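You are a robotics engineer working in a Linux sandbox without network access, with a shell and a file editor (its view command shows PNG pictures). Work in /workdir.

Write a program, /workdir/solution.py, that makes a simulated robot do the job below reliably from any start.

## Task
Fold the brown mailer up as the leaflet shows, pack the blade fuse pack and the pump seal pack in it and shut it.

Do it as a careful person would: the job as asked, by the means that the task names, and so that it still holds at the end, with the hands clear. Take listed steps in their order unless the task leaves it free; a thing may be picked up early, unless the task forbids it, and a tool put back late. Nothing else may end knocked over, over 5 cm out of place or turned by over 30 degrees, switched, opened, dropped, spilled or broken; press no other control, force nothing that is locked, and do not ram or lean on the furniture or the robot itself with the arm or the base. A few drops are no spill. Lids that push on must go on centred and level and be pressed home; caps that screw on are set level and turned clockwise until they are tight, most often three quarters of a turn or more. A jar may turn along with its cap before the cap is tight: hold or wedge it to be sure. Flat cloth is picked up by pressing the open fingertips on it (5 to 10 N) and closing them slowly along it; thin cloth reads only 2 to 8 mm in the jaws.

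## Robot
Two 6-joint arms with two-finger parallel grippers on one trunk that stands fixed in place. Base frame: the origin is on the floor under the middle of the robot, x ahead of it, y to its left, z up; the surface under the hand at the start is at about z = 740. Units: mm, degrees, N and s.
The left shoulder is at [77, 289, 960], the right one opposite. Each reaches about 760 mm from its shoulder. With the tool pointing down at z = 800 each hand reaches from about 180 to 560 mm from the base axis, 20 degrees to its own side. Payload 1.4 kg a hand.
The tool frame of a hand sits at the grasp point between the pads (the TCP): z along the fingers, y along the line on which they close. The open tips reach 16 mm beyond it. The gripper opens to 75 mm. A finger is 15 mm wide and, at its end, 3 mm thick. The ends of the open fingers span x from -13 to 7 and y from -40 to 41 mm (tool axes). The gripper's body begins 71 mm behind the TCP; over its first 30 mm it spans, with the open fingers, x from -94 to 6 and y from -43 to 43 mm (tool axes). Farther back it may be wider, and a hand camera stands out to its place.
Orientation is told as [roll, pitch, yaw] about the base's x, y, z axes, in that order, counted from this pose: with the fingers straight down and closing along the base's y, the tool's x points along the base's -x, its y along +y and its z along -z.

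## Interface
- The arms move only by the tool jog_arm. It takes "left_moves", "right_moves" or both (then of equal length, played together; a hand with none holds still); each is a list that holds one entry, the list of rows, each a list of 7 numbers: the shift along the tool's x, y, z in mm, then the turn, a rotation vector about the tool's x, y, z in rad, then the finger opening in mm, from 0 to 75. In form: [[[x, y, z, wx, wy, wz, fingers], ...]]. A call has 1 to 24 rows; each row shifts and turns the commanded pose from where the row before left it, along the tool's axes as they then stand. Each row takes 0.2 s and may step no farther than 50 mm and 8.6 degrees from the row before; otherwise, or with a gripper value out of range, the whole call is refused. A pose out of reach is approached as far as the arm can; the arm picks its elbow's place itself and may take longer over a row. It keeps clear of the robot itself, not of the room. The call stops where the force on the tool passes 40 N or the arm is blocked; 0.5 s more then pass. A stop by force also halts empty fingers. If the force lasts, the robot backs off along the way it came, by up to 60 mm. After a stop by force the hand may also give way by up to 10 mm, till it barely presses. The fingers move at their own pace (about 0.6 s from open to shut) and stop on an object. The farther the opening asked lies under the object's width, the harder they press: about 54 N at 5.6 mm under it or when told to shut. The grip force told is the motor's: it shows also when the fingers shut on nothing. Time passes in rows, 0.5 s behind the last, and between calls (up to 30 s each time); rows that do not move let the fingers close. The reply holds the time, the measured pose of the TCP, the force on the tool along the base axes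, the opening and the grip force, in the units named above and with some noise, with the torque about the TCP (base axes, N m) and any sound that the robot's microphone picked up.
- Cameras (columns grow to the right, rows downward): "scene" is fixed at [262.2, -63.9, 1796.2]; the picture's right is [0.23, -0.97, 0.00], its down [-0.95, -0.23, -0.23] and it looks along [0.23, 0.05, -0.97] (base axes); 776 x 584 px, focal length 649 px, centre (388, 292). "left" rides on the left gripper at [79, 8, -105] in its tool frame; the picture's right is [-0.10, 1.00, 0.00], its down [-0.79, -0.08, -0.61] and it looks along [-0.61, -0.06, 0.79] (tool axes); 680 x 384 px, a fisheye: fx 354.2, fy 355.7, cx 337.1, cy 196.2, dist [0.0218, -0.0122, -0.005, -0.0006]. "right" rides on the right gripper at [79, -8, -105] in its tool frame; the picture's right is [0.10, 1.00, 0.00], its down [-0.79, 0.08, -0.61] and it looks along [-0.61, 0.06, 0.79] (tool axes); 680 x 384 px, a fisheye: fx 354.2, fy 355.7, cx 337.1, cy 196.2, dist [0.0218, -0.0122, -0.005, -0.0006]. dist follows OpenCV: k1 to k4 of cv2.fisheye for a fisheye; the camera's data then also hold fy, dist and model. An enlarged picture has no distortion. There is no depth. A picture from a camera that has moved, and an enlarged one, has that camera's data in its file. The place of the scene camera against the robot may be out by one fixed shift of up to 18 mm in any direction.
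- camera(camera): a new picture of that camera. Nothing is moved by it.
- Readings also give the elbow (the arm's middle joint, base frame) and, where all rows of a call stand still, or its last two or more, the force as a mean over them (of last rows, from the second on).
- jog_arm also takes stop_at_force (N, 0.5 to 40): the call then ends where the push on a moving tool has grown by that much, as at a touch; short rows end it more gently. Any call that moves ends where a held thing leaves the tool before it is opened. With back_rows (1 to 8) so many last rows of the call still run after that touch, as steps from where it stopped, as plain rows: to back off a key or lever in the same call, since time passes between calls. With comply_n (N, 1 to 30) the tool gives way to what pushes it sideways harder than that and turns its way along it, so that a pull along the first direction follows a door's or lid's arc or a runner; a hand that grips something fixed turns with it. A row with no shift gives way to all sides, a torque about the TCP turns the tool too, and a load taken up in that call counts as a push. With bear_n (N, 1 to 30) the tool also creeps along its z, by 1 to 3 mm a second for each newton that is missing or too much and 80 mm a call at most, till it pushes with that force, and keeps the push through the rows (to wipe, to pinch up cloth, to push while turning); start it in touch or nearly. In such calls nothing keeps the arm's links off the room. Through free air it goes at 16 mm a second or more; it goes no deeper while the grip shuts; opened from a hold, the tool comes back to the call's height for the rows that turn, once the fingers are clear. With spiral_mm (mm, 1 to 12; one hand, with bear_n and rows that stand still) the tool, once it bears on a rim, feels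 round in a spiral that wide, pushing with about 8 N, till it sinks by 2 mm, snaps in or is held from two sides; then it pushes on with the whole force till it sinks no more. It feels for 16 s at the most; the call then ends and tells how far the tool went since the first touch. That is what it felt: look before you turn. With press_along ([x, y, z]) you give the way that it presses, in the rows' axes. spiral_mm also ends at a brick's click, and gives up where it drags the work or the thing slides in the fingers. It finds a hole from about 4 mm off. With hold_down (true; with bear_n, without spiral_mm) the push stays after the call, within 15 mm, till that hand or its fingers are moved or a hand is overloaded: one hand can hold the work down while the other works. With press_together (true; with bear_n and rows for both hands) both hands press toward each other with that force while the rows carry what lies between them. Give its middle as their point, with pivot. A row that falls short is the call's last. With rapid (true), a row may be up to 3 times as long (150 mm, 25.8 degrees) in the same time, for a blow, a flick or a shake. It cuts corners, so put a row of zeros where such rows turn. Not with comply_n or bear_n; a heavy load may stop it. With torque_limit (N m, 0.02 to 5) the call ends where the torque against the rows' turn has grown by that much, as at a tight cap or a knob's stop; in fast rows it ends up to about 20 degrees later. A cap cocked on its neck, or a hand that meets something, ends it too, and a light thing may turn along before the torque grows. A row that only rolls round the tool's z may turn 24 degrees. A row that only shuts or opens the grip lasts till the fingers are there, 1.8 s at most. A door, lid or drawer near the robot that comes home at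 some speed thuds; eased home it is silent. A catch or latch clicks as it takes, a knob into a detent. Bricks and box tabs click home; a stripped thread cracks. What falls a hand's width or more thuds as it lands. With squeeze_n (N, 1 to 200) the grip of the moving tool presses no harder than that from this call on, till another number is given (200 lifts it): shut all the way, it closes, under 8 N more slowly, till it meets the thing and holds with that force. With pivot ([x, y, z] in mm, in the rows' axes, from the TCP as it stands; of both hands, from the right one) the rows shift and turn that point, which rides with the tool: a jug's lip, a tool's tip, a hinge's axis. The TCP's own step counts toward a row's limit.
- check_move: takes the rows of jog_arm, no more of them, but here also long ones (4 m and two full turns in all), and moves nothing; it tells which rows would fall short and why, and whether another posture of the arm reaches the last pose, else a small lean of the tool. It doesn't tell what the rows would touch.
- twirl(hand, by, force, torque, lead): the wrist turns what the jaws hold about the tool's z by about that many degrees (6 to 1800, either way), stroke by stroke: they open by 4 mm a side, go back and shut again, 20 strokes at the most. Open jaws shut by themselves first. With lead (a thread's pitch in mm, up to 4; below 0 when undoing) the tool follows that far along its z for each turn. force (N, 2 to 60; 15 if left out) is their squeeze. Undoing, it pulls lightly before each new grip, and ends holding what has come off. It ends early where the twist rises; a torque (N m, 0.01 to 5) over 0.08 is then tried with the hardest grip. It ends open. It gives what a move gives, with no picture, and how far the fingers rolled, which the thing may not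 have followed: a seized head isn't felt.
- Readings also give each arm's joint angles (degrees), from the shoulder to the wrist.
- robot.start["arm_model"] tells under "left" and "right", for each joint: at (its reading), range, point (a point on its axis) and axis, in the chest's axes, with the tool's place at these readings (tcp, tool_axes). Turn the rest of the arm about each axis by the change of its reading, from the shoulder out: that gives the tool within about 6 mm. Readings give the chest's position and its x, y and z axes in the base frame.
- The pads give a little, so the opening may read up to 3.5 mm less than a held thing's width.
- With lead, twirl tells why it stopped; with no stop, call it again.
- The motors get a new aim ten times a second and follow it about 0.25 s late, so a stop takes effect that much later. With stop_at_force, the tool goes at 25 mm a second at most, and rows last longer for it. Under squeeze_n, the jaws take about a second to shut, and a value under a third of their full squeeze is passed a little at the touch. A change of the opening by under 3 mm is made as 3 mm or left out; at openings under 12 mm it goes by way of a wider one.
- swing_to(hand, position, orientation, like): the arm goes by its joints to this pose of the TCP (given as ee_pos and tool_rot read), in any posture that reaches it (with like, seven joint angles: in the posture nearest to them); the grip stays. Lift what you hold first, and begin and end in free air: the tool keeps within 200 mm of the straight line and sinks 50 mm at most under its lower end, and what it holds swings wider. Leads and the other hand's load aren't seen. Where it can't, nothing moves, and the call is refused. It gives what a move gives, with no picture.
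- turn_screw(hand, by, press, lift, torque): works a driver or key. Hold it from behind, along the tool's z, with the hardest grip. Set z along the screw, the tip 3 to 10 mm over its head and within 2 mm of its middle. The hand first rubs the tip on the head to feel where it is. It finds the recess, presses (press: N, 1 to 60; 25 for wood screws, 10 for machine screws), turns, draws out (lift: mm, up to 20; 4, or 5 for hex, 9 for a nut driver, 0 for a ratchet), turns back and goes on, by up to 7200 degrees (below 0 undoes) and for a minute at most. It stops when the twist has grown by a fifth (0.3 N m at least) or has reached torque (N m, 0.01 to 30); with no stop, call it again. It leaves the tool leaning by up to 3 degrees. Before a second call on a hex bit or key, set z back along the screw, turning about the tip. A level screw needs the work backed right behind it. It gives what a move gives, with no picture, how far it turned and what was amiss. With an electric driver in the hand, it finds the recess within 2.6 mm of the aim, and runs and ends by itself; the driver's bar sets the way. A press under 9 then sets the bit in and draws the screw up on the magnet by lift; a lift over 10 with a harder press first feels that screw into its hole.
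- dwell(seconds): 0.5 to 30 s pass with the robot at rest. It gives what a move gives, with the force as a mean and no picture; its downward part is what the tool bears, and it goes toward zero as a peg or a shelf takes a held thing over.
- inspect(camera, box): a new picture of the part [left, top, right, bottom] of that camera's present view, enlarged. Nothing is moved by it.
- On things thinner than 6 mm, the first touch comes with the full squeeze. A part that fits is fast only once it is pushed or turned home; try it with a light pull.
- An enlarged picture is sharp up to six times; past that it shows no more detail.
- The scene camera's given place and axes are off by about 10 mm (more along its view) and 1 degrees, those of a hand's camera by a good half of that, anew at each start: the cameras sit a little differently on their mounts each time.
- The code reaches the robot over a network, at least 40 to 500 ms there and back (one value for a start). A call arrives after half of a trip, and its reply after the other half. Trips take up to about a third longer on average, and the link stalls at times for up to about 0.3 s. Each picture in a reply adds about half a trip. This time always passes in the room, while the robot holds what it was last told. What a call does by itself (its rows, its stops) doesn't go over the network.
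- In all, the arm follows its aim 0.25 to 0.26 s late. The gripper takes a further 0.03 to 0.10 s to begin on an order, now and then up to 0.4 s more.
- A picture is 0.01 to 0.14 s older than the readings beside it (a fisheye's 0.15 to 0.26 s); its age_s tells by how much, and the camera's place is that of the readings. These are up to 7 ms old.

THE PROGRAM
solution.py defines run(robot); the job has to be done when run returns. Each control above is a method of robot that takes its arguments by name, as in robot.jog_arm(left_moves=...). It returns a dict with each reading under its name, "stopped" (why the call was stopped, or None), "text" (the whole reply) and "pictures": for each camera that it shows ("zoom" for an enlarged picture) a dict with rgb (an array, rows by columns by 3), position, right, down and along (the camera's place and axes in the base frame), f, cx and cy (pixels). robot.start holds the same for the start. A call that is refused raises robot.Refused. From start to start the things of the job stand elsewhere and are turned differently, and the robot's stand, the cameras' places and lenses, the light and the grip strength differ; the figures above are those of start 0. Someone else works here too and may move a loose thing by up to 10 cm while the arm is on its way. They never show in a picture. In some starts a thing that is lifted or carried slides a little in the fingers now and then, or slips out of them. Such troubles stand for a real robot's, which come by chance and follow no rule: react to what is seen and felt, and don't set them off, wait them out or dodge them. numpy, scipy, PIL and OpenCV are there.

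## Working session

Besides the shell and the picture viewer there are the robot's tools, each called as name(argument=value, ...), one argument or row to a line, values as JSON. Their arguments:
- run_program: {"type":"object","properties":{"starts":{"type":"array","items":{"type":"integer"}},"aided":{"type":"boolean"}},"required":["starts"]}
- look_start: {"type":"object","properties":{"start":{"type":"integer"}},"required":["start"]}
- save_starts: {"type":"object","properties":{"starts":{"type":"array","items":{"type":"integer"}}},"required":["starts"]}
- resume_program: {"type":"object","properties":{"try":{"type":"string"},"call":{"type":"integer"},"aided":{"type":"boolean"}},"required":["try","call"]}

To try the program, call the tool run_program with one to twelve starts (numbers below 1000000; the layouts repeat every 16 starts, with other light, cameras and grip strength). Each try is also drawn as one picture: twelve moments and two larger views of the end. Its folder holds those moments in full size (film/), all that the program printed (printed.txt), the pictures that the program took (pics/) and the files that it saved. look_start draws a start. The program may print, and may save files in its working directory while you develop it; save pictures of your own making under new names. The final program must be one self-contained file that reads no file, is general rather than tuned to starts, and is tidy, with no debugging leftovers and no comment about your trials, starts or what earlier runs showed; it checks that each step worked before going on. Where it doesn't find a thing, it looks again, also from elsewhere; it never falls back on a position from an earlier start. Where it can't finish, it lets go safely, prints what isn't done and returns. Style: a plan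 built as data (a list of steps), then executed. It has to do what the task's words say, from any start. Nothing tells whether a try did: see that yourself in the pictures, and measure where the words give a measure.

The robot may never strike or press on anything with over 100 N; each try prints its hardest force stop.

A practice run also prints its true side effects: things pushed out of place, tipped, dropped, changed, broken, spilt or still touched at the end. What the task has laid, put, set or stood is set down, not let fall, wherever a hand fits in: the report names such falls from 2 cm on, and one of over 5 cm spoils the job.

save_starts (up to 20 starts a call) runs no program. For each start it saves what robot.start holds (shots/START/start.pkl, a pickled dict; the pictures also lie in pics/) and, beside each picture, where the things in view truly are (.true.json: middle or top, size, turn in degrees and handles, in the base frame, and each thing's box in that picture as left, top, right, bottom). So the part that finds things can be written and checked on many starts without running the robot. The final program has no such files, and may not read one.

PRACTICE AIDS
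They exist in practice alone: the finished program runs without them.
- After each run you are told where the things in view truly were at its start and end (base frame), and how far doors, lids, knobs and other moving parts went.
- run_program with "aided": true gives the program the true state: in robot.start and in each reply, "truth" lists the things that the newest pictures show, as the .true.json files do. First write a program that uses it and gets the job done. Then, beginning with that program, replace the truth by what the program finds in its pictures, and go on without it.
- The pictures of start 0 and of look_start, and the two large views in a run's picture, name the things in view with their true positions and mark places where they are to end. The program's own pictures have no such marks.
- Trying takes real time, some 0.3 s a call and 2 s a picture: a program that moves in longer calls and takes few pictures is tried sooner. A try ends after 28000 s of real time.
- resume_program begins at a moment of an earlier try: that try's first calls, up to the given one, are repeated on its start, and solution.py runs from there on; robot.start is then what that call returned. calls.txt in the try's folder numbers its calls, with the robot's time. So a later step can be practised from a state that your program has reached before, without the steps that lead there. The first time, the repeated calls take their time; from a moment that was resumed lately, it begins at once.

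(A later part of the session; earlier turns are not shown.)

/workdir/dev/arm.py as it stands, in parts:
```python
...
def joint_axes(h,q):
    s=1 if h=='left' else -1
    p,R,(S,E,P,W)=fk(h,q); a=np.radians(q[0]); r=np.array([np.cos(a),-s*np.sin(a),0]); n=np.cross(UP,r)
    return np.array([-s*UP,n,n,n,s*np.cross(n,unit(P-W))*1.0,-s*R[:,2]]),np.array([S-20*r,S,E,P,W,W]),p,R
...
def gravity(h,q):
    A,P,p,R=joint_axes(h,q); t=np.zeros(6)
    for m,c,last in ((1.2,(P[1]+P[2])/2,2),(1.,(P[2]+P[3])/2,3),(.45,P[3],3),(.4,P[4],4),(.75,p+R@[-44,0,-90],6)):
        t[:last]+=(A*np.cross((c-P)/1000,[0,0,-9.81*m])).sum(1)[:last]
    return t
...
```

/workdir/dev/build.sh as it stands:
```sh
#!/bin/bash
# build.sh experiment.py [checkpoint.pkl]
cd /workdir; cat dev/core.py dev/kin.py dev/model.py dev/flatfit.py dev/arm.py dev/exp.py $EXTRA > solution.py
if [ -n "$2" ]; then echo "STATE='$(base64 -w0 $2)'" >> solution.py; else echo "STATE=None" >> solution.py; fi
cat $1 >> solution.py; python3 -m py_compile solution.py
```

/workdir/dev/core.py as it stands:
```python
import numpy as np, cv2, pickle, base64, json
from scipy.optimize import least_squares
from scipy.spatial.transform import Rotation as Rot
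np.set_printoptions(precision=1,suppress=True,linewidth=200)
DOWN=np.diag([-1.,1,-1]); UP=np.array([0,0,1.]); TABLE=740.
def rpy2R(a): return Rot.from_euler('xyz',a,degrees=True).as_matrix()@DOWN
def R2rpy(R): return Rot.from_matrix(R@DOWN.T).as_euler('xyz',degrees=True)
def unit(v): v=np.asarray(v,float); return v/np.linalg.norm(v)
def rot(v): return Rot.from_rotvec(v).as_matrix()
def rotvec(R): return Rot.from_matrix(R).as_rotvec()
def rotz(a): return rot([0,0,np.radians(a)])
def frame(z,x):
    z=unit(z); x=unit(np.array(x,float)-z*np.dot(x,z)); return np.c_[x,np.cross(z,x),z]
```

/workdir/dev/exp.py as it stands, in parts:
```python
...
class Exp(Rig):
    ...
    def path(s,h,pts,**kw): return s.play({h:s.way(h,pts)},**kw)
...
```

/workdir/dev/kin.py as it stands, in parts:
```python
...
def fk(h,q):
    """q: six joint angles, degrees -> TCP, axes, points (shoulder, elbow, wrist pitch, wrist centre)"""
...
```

View /tmp/m.png

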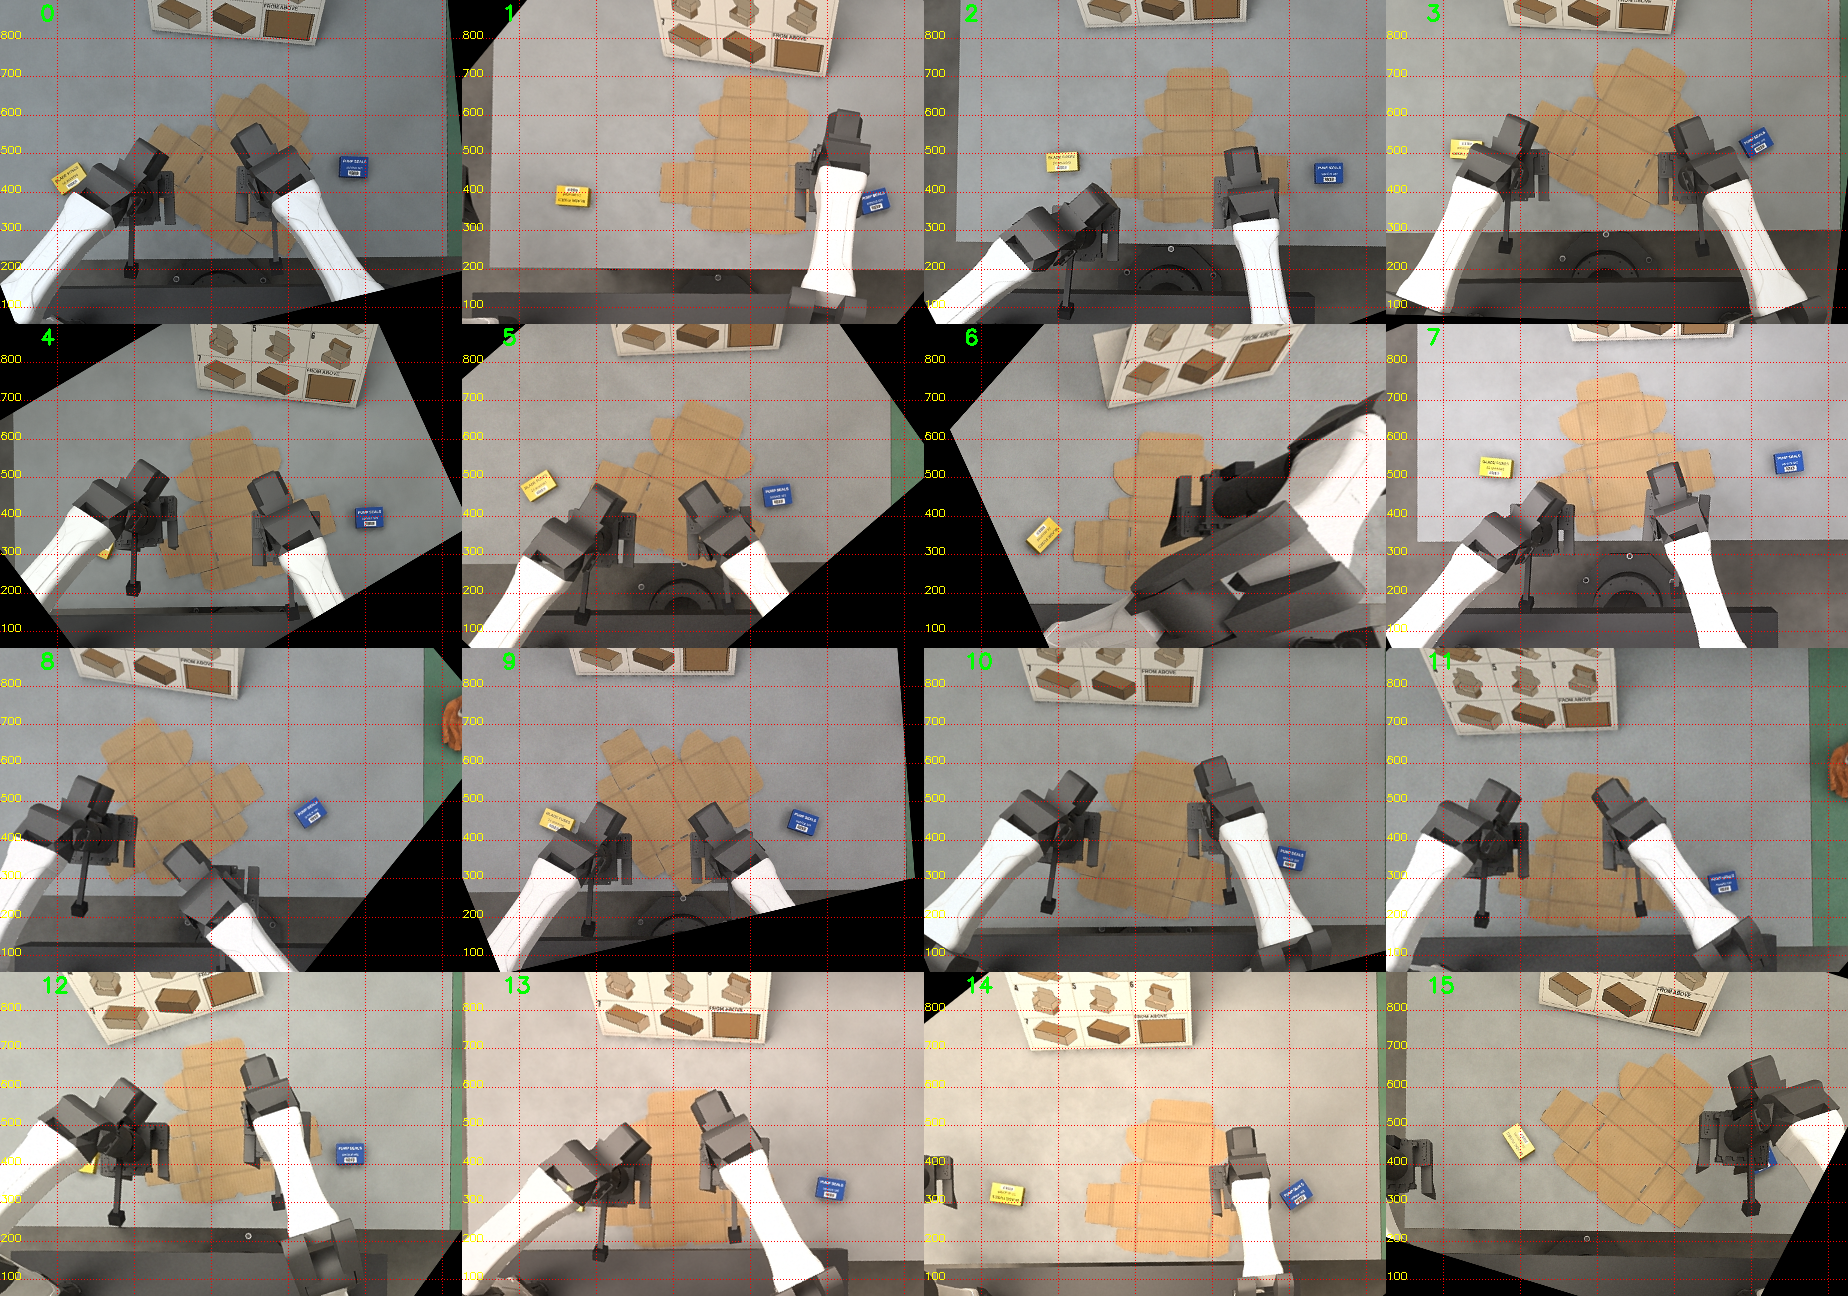

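```bash
cd /workdir
mkdir -p old; mv dev/e[0-9]*.py dev/lib?.py old/; cp dev/{core,kin,arm,exp,model,flatfit}.py dev/build.sh old/
cat > dev/p1_geom.py <<'E'
"""Fold a flat mailer into a box, pack two small packs in it and shut it, with two soft arms.

Work is planned in the mailer's frame: u along the box to the right, v toward the lid, w up, from the
middle of its floor. Moves are written for the right hand and mirrored for the left one.
"""
import cv2
import numpy as np
from scipy.optimize import least_squares
from scipy.spatial.transform import Rotation

TABLE = 740.0
UP = np.array([0.0, 0.0, 1.0])
SIDE = {'left': -1, 'right': 1}
OTHER = {'left': 'right', 'right': 'left'}


class Failed(Exception):
    """A step did not work."""


# ---------------------------------------------------------------- geometry

def vec(*parts):
    return np.array(parts, float)


def unit(v):
    return np.asarray(v, float) / np.linalg.norm(v)


def rot(v):
    return Rotation.from_rotvec(v).as_matrix()


def rotvec(R):
    return Rotation.from_matrix(R).as_rotvec()


def rotz(degrees):
    return rot(UP * np.radians(degrees))


def cos(degrees):
    return np.cos(np.radians(degrees))


def sin(degrees):
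    return np.sin(np.radians(degrees))


def attitude(side, roll, out=0.0, forward=0.0):
    """Tool axes in the mailer's frame. The tool points down; at roll 0 it closes along u with its camera
    toward the robot, at roll 90 along v with its camera outward. It then leans outward and toward the robot."""
    down = np.array([[0.0, -1, 0], [-1, 0, 0], [0, 0, -1]])
    R = rot(np.radians([forward, out, 0])) @ rotz(roll) @ down
    return np.diag([side, 1, 1]) @ R @ np.diag([1, side, 1])

E
cat > dev/p2_arm.py <<'E'

# ---------------------------------------------------------------- the arms

LIMITS = np.array([[-148, 173], [-88, 118], [2, 175], [-88, 88], [2, 178], [-118, 118]], float)
UPPER_ARM, FOREARM, WRIST_LINK, ELBOW_BEND = 264.0, 252.2, 74.0, np.radians(13.75)
WRIST = vec(-44, 0, -166)
STIFFNESS = np.radians([80, 80, 80, 10, 10, 10])    # N m per degree
FRICTION = vec(0.33, 1.25, 0.85, 0.9, 0.65, 0.6)    # degrees by which a moving joint trails its command
DROOP = vec(0, -0.08, -0.2, 0.05, 0, 0)
ROW_TIME = 0.2


def forward_kinematics(side, q):
    """TCP, tool axes, and each joint's axis and a point on it."""
    q1, q2, q3, q4, q5, q6 = np.radians(q)
    out = vec(np.cos(q1), side * np.sin(q1), 0)
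    across = vec(-out[1], out[0], 0)

    def way(a):
        return out * np.sin(a) + UP * np.cos(a)

    foot = vec(60, -300 * side, 960)
    shoulder = foot + 20 * out
    elbow = shoulder + UPPER_ARM * way(q2)
    knuckle = elbow + FOREARM * way(q2 + q3 - ELBOW_BEND)
    link, normal = way(q2 + q3 + q4), way(q2 + q3 + q4 - np.pi / 2)
    wrist = knuckle + WRIST_LINK * link
    z = link * np.sin(q5) + side * across * np.cos(q5)
    x = -normal * np.cos(q6) - side * np.cross(z, normal) * np.sin(q6)
    R = np.c_[x, np.cross(z, x), z]
    axes = np.array([side * UP, across, across, across, -side * normal, side * z])
    return wrist - R @ WRIST, R, axes, np.array([foot, shoulder, elbow, knuckle, wrist, wrist])


def inverse_kinematics(side, p, R):
    """Joint angles, and their least margin to a limit in degrees (below zero: out of reach)."""
    v = p + R @ WRIST - vec(60, -300 * side, 960)
    out = unit([v[0], v[1], 0])
    z = R[:, 2]
    a = np.arctan2(z @ out, z[2]) % (2 * np.pi)
    link, normal = out * np.sin(a) + UP * np.cos(a), UP * np.sin(a) - out * np.cos(a)
    q5 = np.arctan2(z @ link, side * z @ np.cross(UP, out))
    q6 = np.arctan2(-side * R[:, 0] @ np.cross(z, normal), -R[:, 0] @ normal)
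    w = v - 20 * out - WRIST_LINK * link
    reach = np.hypot(w @ out, w[2])
    bend = np.arccos(np.clip((reach ** 2 - UPPER_ARM ** 2 - FOREARM ** 2) / (2 * UPPER_ARM * FOREARM), -1, 1))
    q2 = np.arctan2(w @ out, w[2]) % (2 * np.pi)
    q2 -= np.arctan2(FOREARM * np.sin(bend), UPPER_ARM + FOREARM * np.cos(bend))
    q3 = bend + ELBOW_BEND
    q = np.degrees([side * np.arctan2(v[1], v[0]), q2, q3, a - q2 - q3, q5, q6])
    return q, min((q - LIMITS[:, 0]).min(), (LIMITS[:, 1] - q).min(), (505 - reach) / 2)


def levers(side, q, point):
    """Joint torques in N m for each newton along the base's axes at a point of the tool."""
    p, R, axes, origins = forward_kinematics(side, q)
    return np.cross(axes, (p + R @ point - origins) / 1000)


def weight_torques(side, q):
    p, R, axes, at = forward_kinematics(side, q)
    masses = ((1.2, (at[1] + at[2]) / 2, 2), (1.0, (at[2] + at[3]) / 2, 3), (0.45, at[3], 3), (0.4, at[4], 4),
              (0.75, p + R @ vec(-44, 0, -90), 6))
    torques = np.zeros(6)
    for mass, centre, joints in masses:
        torques[:joints] -= 9.81 * mass * np.cross(axes, (centre - at) / 1000)[:joints, 2]
    return torques


class Aim:
    """Where a fingertip is to be in the base frame, and the force it is to exert there.
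    finger: -1 or 1 for the tip on that side of the tool's y, 0 for the middle between the tips."""

    def __init__(self, tip, R, gap, finger=0, push=(0, 0, 0), pace=150.0):
        self.tip, self.R, self.gap, self.finger, self.pace = np.array(tip, float), R, gap, finger, pace
        self.push = np.array(push, float)

    @property
    def point(self):
        return vec(1, self.finger * self.gap / 2, 16)

    @property
    def tcp(self):
        return self.tip - self.R @ self.point

    def by_finger(self, finger):
        shift = self.R[:, 1] * (finger - self.finger) * self.gap / 2
        return Aim(self.tip + shift, self.R, self.gap, finger, self.push, self.pace)

    def rows_to(self, goal):
        start = self.by_finger(goal.finger)
        step = goal.pace * ROW_TIME
        turn = np.linalg.norm(rotvec(start.R.T @ goal.R))
        load = np.linalg.norm((goal.push - start.push) * vec(1, 1, 0.3))
        return int(np.ceil(max(1, np.linalg.norm(goal.tip - start.tip) / step, turn / min(0.13, step / 70), load / 1.2,
                               abs(goal.gap - start.gap) / 20 * abs(goal.finger))))

    def toward(self, goal, rows):
        start = self.by_finger(goal.finger)
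        turn = rotvec(start.R.T @ goal.R)
        for t in np.arange(1, rows + 1) / rows:
            yield Aim(start.tip + t * (goal.tip - start.tip), start.R @ rot(t * turn),
                      start.gap + t * (goal.gap - start.gap), goal.finger,
                      start.push + t * (goal.push - start.push), goal.pace)


class Hand:
    """One arm, with what is known of the difference between its readings and its true pose."""

    def __init__(self, name, reply):
        self.name, self.side = name, SIDE[name]
        self.offset = np.zeros(6)
        self.sag = vec(0, 0.06, 0.1, 0.25, 0.3, 0)
        self.slack = vec(0.2, 0.04, 0, 0.02, 0.08, 0.07)
        self.heading = np.zeros(6)
        self.read(reply)
        self.opening = float(min(75, self.width))
        self.command = self.reading
        self.aim = self.here()
        place, axes = camera_pose(reply['pictures'][name])
        p, R = self.reading
        self.lens = R.T @ (place - p), rot(rotvec(R.T @ axes))

    def read(self, reply):
        R = Rotation.from_euler('xyz', reply[self.name + '_tool_rot'], degrees=True).as_matrix()
        self.reading = np.array(reply[self.name + '_ee_pos'], float), R @ np.diag([-1.0, 1, -1])
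        self.q = inverse_kinematics(self.side, *self.reading)[0]
        self.width = reply[self.name + '_finger_gap']

    def flex(self, q, heading):
        return self.offset + self.sag * weight_torques(self.side, q) - self.slack * heading

    def pose(self):
        return forward_kinematics(self.side, self.q + self.flex(self.q, self.heading))[:2]

    def here(self, finger=0):
        p, R = self.pose()
        return Aim(p + R @ vec(1, 0, 16), R, self.opening).by_finger(finger)

    def camera(self):
        p, R = self.pose()
        return p + R @ self.lens[0], R @ self.lens[1]

    def felt(self):
        """The force that the fingertip exerts, from how far the joints give way."""
        lag = inverse_kinematics(self.side, *self.command)[0] - self.q - DROOP - FRICTION * self.heading
        J = levers(self.side, self.q, self.aim.point) / (STIFFNESS * FRICTION)[:, None]
        return np.linalg.lstsq(J, lag / FRICTION, rcond=None)[0]

    def commands(self, aims):
        """For each aim the pose to command: ahead of it by the joints' friction and by their give under its push."""
        before = inverse_kinematics(self.side, self.aim.tcp, self.aim.R)[0]
        load = levers(self.side, before, self.aim.point) @ self.aim.push
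        heading, opening = self.heading, self.opening
        for k, aim in enumerate(aims):
            q = inverse_kinematics(self.side, aim.tcp, aim.R)[0]
            torque = levers(self.side, q, aim.point) @ aim.push
            travel = q - (before if k else self.q + self.flex(self.q, heading))
            heading = np.where(np.abs(torque - load) > 0.03, np.sign(torque - load), heading)
            heading = np.where(np.abs(travel) > (0.015 if k else 0.12), np.sign(travel), heading)
            before, load = q, torque
            q = q - self.flex(q, heading) + DROOP + FRICTION * heading + torque / STIFFNESS
            final = aims[-1].gap
            if abs(aim.gap - opening) >= 3 and (aim.gap == final or abs(aim.gap - final) >= 3):
                opening = float(aim.gap)
            yield forward_kinematics(self.side, q)[:2], aim, heading, opening


def jog_rows(start, goal, opening, count):
    (p0, R0), (p1, R1) = start, goal
    shift, turn = R0.T @ (p1 - p0) / count, rotvec(R0.T @ R1) / count
    return [[*map(float, rot(-k * turn) @ shift), *map(float, turn), opening] for k in range(count)]


def jog_count(start, goal):
    (p0, R0), (p1, R1) = start, goal
    return int(np.ceil(max(np.linalg.norm(p1 - p0) / 48, np.linalg.norm(rotvec(R0.T @ R1)) / 0.145, 1)))


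class Rig:
    """Both arms and the cameras."""

    def __init__(self, robot):
        self.robot = robot
        self.hands = {name: Hand(name, robot.start) for name in SIDE}
        self.heard = ''

    def take(self, reply):
        for hand in self.hands.values():
            hand.read(reply)
        self.heard += reply['text']
        return reply

    def move(self, paths, **options):
        """Lead each hand through its list of aims, both in step. False if the robot stopped on the way."""
        aims = {name: [self.hands[name].aim] for name in paths}
        for k in range(max(map(len, paths.values()))):
            goals = {name: path[min(k, len(path) - 1)] for name, path in paths.items()}
            rows = max(aims[name][-1].rows_to(goal) for name, goal in goals.items())
            for name, goal in goals.items():
                aims[name] += aims[name][-1].toward(goal, rows)
        steps = list(zip(*[self.hands[name].commands(aims[name][1:]) for name in paths]))
        hands = [self.hands[name] for name in paths]
        while steps:
            rows = {hand.name: [] for hand in hands}
            while steps:
                count = max(jog_count(hand.command, step[0]) for hand, step in zip(hands, steps[0]))
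                if len(rows[hands[0].name]) + count > 24:
                    break
                for hand, step in zip(hands, steps.pop(0)):
                    rows[hand.name] += jog_rows(hand.command, step[0], step[3], count)
                    hand.command, hand.aim, hand.heading, hand.opening = step
            reply = self.take(self.robot.jog_arm(**{name + '_moves': [r] for name, r in rows.items()}, **options))
            if reply['stopped']:
                for hand in hands:
                    hand.command, hand.aim = hand.reading, hand.here()
                return False
        return True

    def wait(self, seconds):
        self.take(self.robot.dwell(seconds=seconds))

    def picture(self, camera):
        return self.robot.camera(camera=camera)['pictures'][camera]

E
cat > /tmp/t.py <<'E'
exec(open('old/core.py').read());exec(open('old/kin.py').read());exec(open('old/arm.py').read())
o_rot=rot
exec(open('dev/p1_geom.py').read());exec(open('dev/p2_arm.py').read())
for h in SIDE:
    q=np.array([20,40,95,30,60,25.]); p,R,A,P=forward_kinematics(SIDE[h],q); p2,R2,_=fk(h,q); A2=joint_axes(h,q)[0]
    print(abs(p-p2).max(),abs(R-R2).max(),abs(A-A2).max(1),inverse_kinematics(SIDE[h],p,R),weight_torques(SIDE[h],q)-gravity(h,q))
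    J=np.array([(forward_kinematics(SIDE[h],q+e*.01)[0]-p)/np.radians(.01) for e in np.eye(6)]); print(abs(J-levers(SIDE[h],q,np.zeros(3))*1000).max(1))
    print(attitude(SIDE[h],90,20,10).round(2).tolist())
E
python3 /tmp/t.py
```

```text
1.4210854715202004e-14 1.1102230246251565e-16 [0. 0. 0. 0. 0. 0.] (array([20., 40., 95., 30., 60., 25.]), np.float64(56.567719924416735)) [ 0.  0.  0.  0. -0.  0.]
[0. 0. 0. 0. 0. 0.]
[[-0.94, -0.03, 0.34], [0.03, 0.98, 0.17], [-0.34, 0.17, -0.92]]
1.4210854715202004e-14 1.1102230246251565e-16 [0. 0. 0. 0. 0. 0.] (array([20., 40., 95., 30., 60., 25.]), np.float64(56.567719924416735)) [ 0.  0.  0.  0. -0.  0.]
[0. 0. 0. 0. 0. 0.]
[[0.94, -0.03, -0.34], [0.03, -0.98, 0.17], [-0.34, -0.17, -0.92]]
```

```bash
cd /workdir && ls && ls dev old runs
```

```text
__pycache__
dev
old
pics
runs
shots
solution.py
start0
dev:
arm.py
build.sh
core.py
exp.py
flatfit.py
kin.py
model.py
mont.py
p1_geom.py
p2_arm.py

old:
arm.py
build.sh
core.py
e1.py
e10.py
e11.py
e2.py
e3.py
e4.py
e5.py
e6.py
e7.py
e8.py
e9.py
exp.py
flatfit.py
kin.py
lib0.py
lib1.py
model.py

runs:
002_start1
003_start1
004_start0
005_start3
006_start12
007_start8
008_start8
009_start12
009_start7
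010_start12
011_start12
012_start12
013_start12
014_start12
015_start12
016_start12
017_start12
018_start12
019_start12
020_start12
021_start12
```

```bash
cd /workdir && cat dev/p1_geom.py dev/p2_arm.py
```

```text
"""Fold a flat mailer into a box, pack two small packs in it and shut it, with two soft arms.

Work is planned in the mailer's frame: u along the box to the right, v toward the lid, w up, from the
middle of its floor. Moves are written for the right hand and mirrored for the left one.
"""
import cv2
import numpy as np
from scipy.optimize import least_squares
from scipy.spatial.transform import Rotation

TABLE = 740.0
UP = np.array([0.0, 0.0, 1.0])
SIDE = {'left': -1, 'right': 1}
OTHER = {'left': 'right', 'right': 'left'}


class Failed(Exception):
    """A step did not work."""


# ---------------------------------------------------------------- geometry

def vec(*parts):
    return np.array(parts, float)


def unit(v):
    return np.asarray(v, float) / np.linalg.norm(v)


def rot(v):
    return Rotation.from_rotvec(v).as_matrix()


def rotvec(R):
    return Rotation.from_matrix(R).as_rotvec()


def rotz(degrees):
    return rot(UP * np.radians(degrees))


def cos(degrees):
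    return np.cos(np.radians(degrees))


def sin(degrees):
    return np.sin(np.radians(degrees))


def attitude(side, roll, out=0.0, forward=0.0):
    """Tool axes in the mailer's frame. The tool points down; at roll 0 it closes along u with its camera
    toward the robot, at roll 90 along v with its camera outward. It then leans outward and toward the robot."""
    down = np.array([[0.0, -1, 0], [-1, 0, 0], [0, 0, -1]])
    R = rot(np.radians([forward, out, 0])) @ rotz(roll) @ down
    return np.diag([side, 1, 1]) @ R @ np.diag([1, side, 1])


# ---------------------------------------------------------------- the arms

LIMITS = np.array([[-148, 173], [-88, 118], [2, 175], [-88, 88], [2, 178], [-118, 118]], float)
UPPER_ARM, FOREARM, WRIST_LINK, ELBOW_BEND = 264.0, 252.2, 74.0, np.radians(13.75)
WRIST = vec(-44, 0, -166)
STIFFNESS = np.radians([80, 80, 80, 10, 10, 10])    # N m per degree
FRICTION = vec(0.33, 1.25, 0.85, 0.9, 0.65, 0.6)    # degrees by which a moving joint trails its command
DROOP = vec(0, -0.08, -0.2, 0.05, 0, 0)
ROW_TIME = 0.2


def forward_kinematics(side, q):
    """TCP, tool axes, and each joint's axis and a point on it."""
    q1, q2, q3, q4, q5, q6 = np.radians(q)
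    out = vec(np.cos(q1), side * np.sin(q1), 0)
    across = vec(-out[1], out[0], 0)

    def way(a):
        return out * np.sin(a) + UP * np.cos(a)

    foot = vec(60, -300 * side, 960)
    shoulder = foot + 20 * out
    elbow = shoulder + UPPER_ARM * way(q2)
    knuckle = elbow + FOREARM * way(q2 + q3 - ELBOW_BEND)
    link, normal = way(q2 + q3 + q4), way(q2 + q3 + q4 - np.pi / 2)
    wrist = knuckle + WRIST_LINK * link
    z = link * np.sin(q5) + side * across * np.cos(q5)
    x = -normal * np.cos(q6) - side * np.cross(z, normal) * np.sin(q6)
    R = np.c_[x, np.cross(z, x), z]
    axes = np.array([side * UP, across, across, across, -side * normal, side * z])
    return wrist - R @ WRIST, R, axes, np.array([foot, shoulder, elbow, knuckle, wrist, wrist])


def inverse_kinematics(side, p, R):
    """Joint angles, and their least margin to a limit in degrees (below zero: out of reach)."""
    v = p + R @ WRIST - vec(60, -300 * side, 960)
    out = unit([v[0], v[1], 0])
    z = R[:, 2]
    a = np.arctan2(z @ out, z[2]) % (2 * np.pi)
    link, normal = out * np.sin(a) + UP * np.cos(a), UP * np.sin(a) - out * np.cos(a)
    q5 = np.arctan2(z @ link, side * z @ np.cross(UP, out))
    q6 = np.arctan2(-side * R[:, 0] @ np.cross(z, normal), -R[:, 0] @ normal)
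    w = v - 20 * out - WRIST_LINK * link
    reach = np.hypot(w @ out, w[2])
    bend = np.arccos(np.clip((reach ** 2 - UPPER_ARM ** 2 - FOREARM ** 2) / (2 * UPPER_ARM * FOREARM), -1, 1))
    q2 = np.arctan2(w @ out, w[2]) % (2 * np.pi)
    q2 -= np.arctan2(FOREARM * np.sin(bend), UPPER_ARM + FOREARM * np.cos(bend))
    q3 = bend + ELBOW_BEND
    q = np.degrees([side * np.arctan2(v[1], v[0]), q2, q3, a - q2 - q3, q5, q6])
    return q, min((q - LIMITS[:, 0]).min(), (LIMITS[:, 1] - q).min(), (505 - reach) / 2)


def levers(side, q, point):
    """Joint torques in N m for each newton along the base's axes at a point of the tool."""
    p, R, axes, origins = forward_kinematics(side, q)
    return np.cross(axes, (p + R @ point - origins) / 1000)


def weight_torques(side, q):
    p, R, axes, at = forward_kinematics(side, q)
    masses = ((1.2, (at[1] + at[2]) / 2, 2), (1.0, (at[2] + at[3]) / 2, 3), (0.45, at[3], 3), (0.4, at[4], 4),
              (0.75, p + R @ vec(-44, 0, -90), 6))
    torques = np.zeros(6)
    for mass, centre, joints in masses:
        torques[:joints] -= 9.81 * mass * np.cross(axes, (centre - at) / 1000)[:joints, 2]
    return torques


class Aim:
    """Where a fingertip is to be in the base frame, and the force it is to exert there.
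    finger: -1 or 1 for the tip on that side of the tool's y, 0 for the middle between the tips."""

    def __init__(self, tip, R, gap, finger=0, push=(0, 0, 0), pace=150.0):
        self.tip, self.R, self.gap, self.finger, self.pace = np.array(tip, float), R, gap, finger, pace
        self.push = np.array(push, float)

    @property
    def point(self):
        return vec(1, self.finger * self.gap / 2, 16)

    @property
    def tcp(self):
        return self.tip - self.R @ self.point

    def by_finger(self, finger):
        shift = self.R[:, 1] * (finger - self.finger) * self.gap / 2
        return Aim(self.tip + shift, self.R, self.gap, finger, self.push, self.pace)

    def rows_to(self, goal):
        start = self.by_finger(goal.finger)
        step = goal.pace * ROW_TIME
        turn = np.linalg.norm(rotvec(start.R.T @ goal.R))
        load = np.linalg.norm((goal.push - start.push) * vec(1, 1, 0.3))
        return int(np.ceil(max(1, np.linalg.norm(goal.tip - start.tip) / step, turn / min(0.13, step / 70), load / 1.2,
                               abs(goal.gap - start.gap) / 20 * abs(goal.finger))))

    def toward(self, goal, rows):
        start = self.by_finger(goal.finger)
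        turn = rotvec(start.R.T @ goal.R)
        for t in np.arange(1, rows + 1) / rows:
            yield Aim(start.tip + t * (goal.tip - start.tip), start.R @ rot(t * turn),
                      start.gap + t * (goal.gap - start.gap), goal.finger,
                      start.push + t * (goal.push - start.push), goal.pace)


class Hand:
    """One arm, with what is known of the difference between its readings and its true pose."""

    def __init__(self, name, reply):
        self.name, self.side = name, SIDE[name]
        self.offset = np.zeros(6)
        self.sag = vec(0, 0.06, 0.1, 0.25, 0.3, 0)
        self.slack = vec(0.2, 0.04, 0, 0.02, 0.08, 0.07)
        self.heading = np.zeros(6)
        self.read(reply)
        self.opening = float(min(75, self.width))
        self.command = self.reading
        self.aim = self.here()
        place, axes = camera_pose(reply['pictures'][name])
        p, R = self.reading
        self.lens = R.T @ (place - p), rot(rotvec(R.T @ axes))

    def read(self, reply):
        R = Rotation.from_euler('xyz', reply[self.name + '_tool_rot'], degrees=True).as_matrix()
        self.reading = np.array(reply[self.name + '_ee_pos'], float), R @ np.diag([-1.0, 1, -1])
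        self.q = inverse_kinematics(self.side, *self.reading)[0]
        self.width = reply[self.name + '_finger_gap']

    def flex(self, q, heading):
        return self.offset + self.sag * weight_torques(self.side, q) - self.slack * heading

    def pose(self):
        return forward_kinematics(self.side, self.q + self.flex(self.q, self.heading))[:2]

    def here(self, finger=0):
        p, R = self.pose()
        return Aim(p + R @ vec(1, 0, 16), R, self.opening).by_finger(finger)

    def camera(self):
        p, R = self.pose()
        return p + R @ self.lens[0], R @ self.lens[1]

    def felt(self):
        """The force that the fingertip exerts, from how far the joints give way."""
        lag = inverse_kinematics(self.side, *self.command)[0] - self.q - DROOP - FRICTION * self.heading
        J = levers(self.side, self.q, self.aim.point) / (STIFFNESS * FRICTION)[:, None]
        return np.linalg.lstsq(J, lag / FRICTION, rcond=None)[0]

    def commands(self, aims):
        """For each aim the pose to command: ahead of it by the joints' friction and by their give under its push."""
        before = inverse_kinematics(self.side, self.aim.tcp, self.aim.R)[0]
        load = levers(self.side, before, self.aim.point) @ self.aim.push
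        heading, opening = self.heading, self.opening
        for k, aim in enumerate(aims):
            q = inverse_kinematics(self.side, aim.tcp, aim.R)[0]
            torque = levers(self.side, q, aim.point) @ aim.push
            travel = q - (before if k else self.q + self.flex(self.q, heading))
            heading = np.where(np.abs(torque - load) > 0.03, np.sign(torque - load), heading)
            heading = np.where(np.abs(travel) > (0.015 if k else 0.12), np.sign(travel), heading)
            before, load = q, torque
            q = q - self.flex(q, heading) + DROOP + FRICTION * heading + torque / STIFFNESS
            final = aims[-1].gap
            if abs(aim.gap - opening) >= 3 and (aim.gap == final or abs(aim.gap - final) >= 3):
                opening = float(aim.gap)
            yield forward_kinematics(self.side, q)[:2], aim, heading, opening


def jog_rows(start, goal, opening, count):
    (p0, R0), (p1, R1) = start, goal
    shift, turn = R0.T @ (p1 - p0) / count, rotvec(R0.T @ R1) / count
    return [[*map(float, rot(-k * turn) @ shift), *map(float, turn), opening] for k in range(count)]


def jog_count(start, goal):
    (p0, R0), (p1, R1) = start, goal
    return int(np.ceil(max(np.linalg.norm(p1 - p0) / 48, np.linalg.norm(rotvec(R0.T @ R1)) / 0.145, 1)))


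class Rig:
    """Both arms and the cameras."""

    def __init__(self, robot):
        self.robot = robot
        self.hands = {name: Hand(name, robot.start) for name in SIDE}
        self.heard = ''

    def take(self, reply):
        for hand in self.hands.values():
            hand.read(reply)
        self.heard += reply['text']
        return reply

    def move(self, paths, **options):
        """Lead each hand through its list of aims, both in step. False if the robot stopped on the way."""
        aims = {name: [self.hands[name].aim] for name in paths}
        for k in range(max(map(len, paths.values()))):
            goals = {name: path[min(k, len(path) - 1)] for name, path in paths.items()}
            rows = max(aims[name][-1].rows_to(goal) for name, goal in goals.items())
            for name, goal in goals.items():
                aims[name] += aims[name][-1].toward(goal, rows)
        steps = list(zip(*[self.hands[name].commands(aims[name][1:]) for name in paths]))
        hands = [self.hands[name] for name in paths]
        while steps:
            rows = {hand.name: [] for hand in hands}
            while steps:
                count = max(jog_count(hand.command, step[0]) for hand, step in zip(hands, steps[0]))
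                if len(rows[hands[0].name]) + count > 24:
                    break
                for hand, step in zip(hands, steps.pop(0)):
                    rows[hand.name] += jog_rows(hand.command, step[0], step[3], count)
                    hand.command, hand.aim, hand.heading, hand.opening = step
            reply = self.take(self.robot.jog_arm(**{name + '_moves': [r] for name, r in rows.items()}, **options))
            if reply['stopped']:
                for hand in hands:
                    hand.command, hand.aim = hand.reading, hand.here()
                return False
        return True

    def wait(self, seconds):
        self.take(self.robot.dwell(seconds=seconds))

    def picture(self, camera):
        return self.robot.camera(camera=camera)['pictures'][camera]
```

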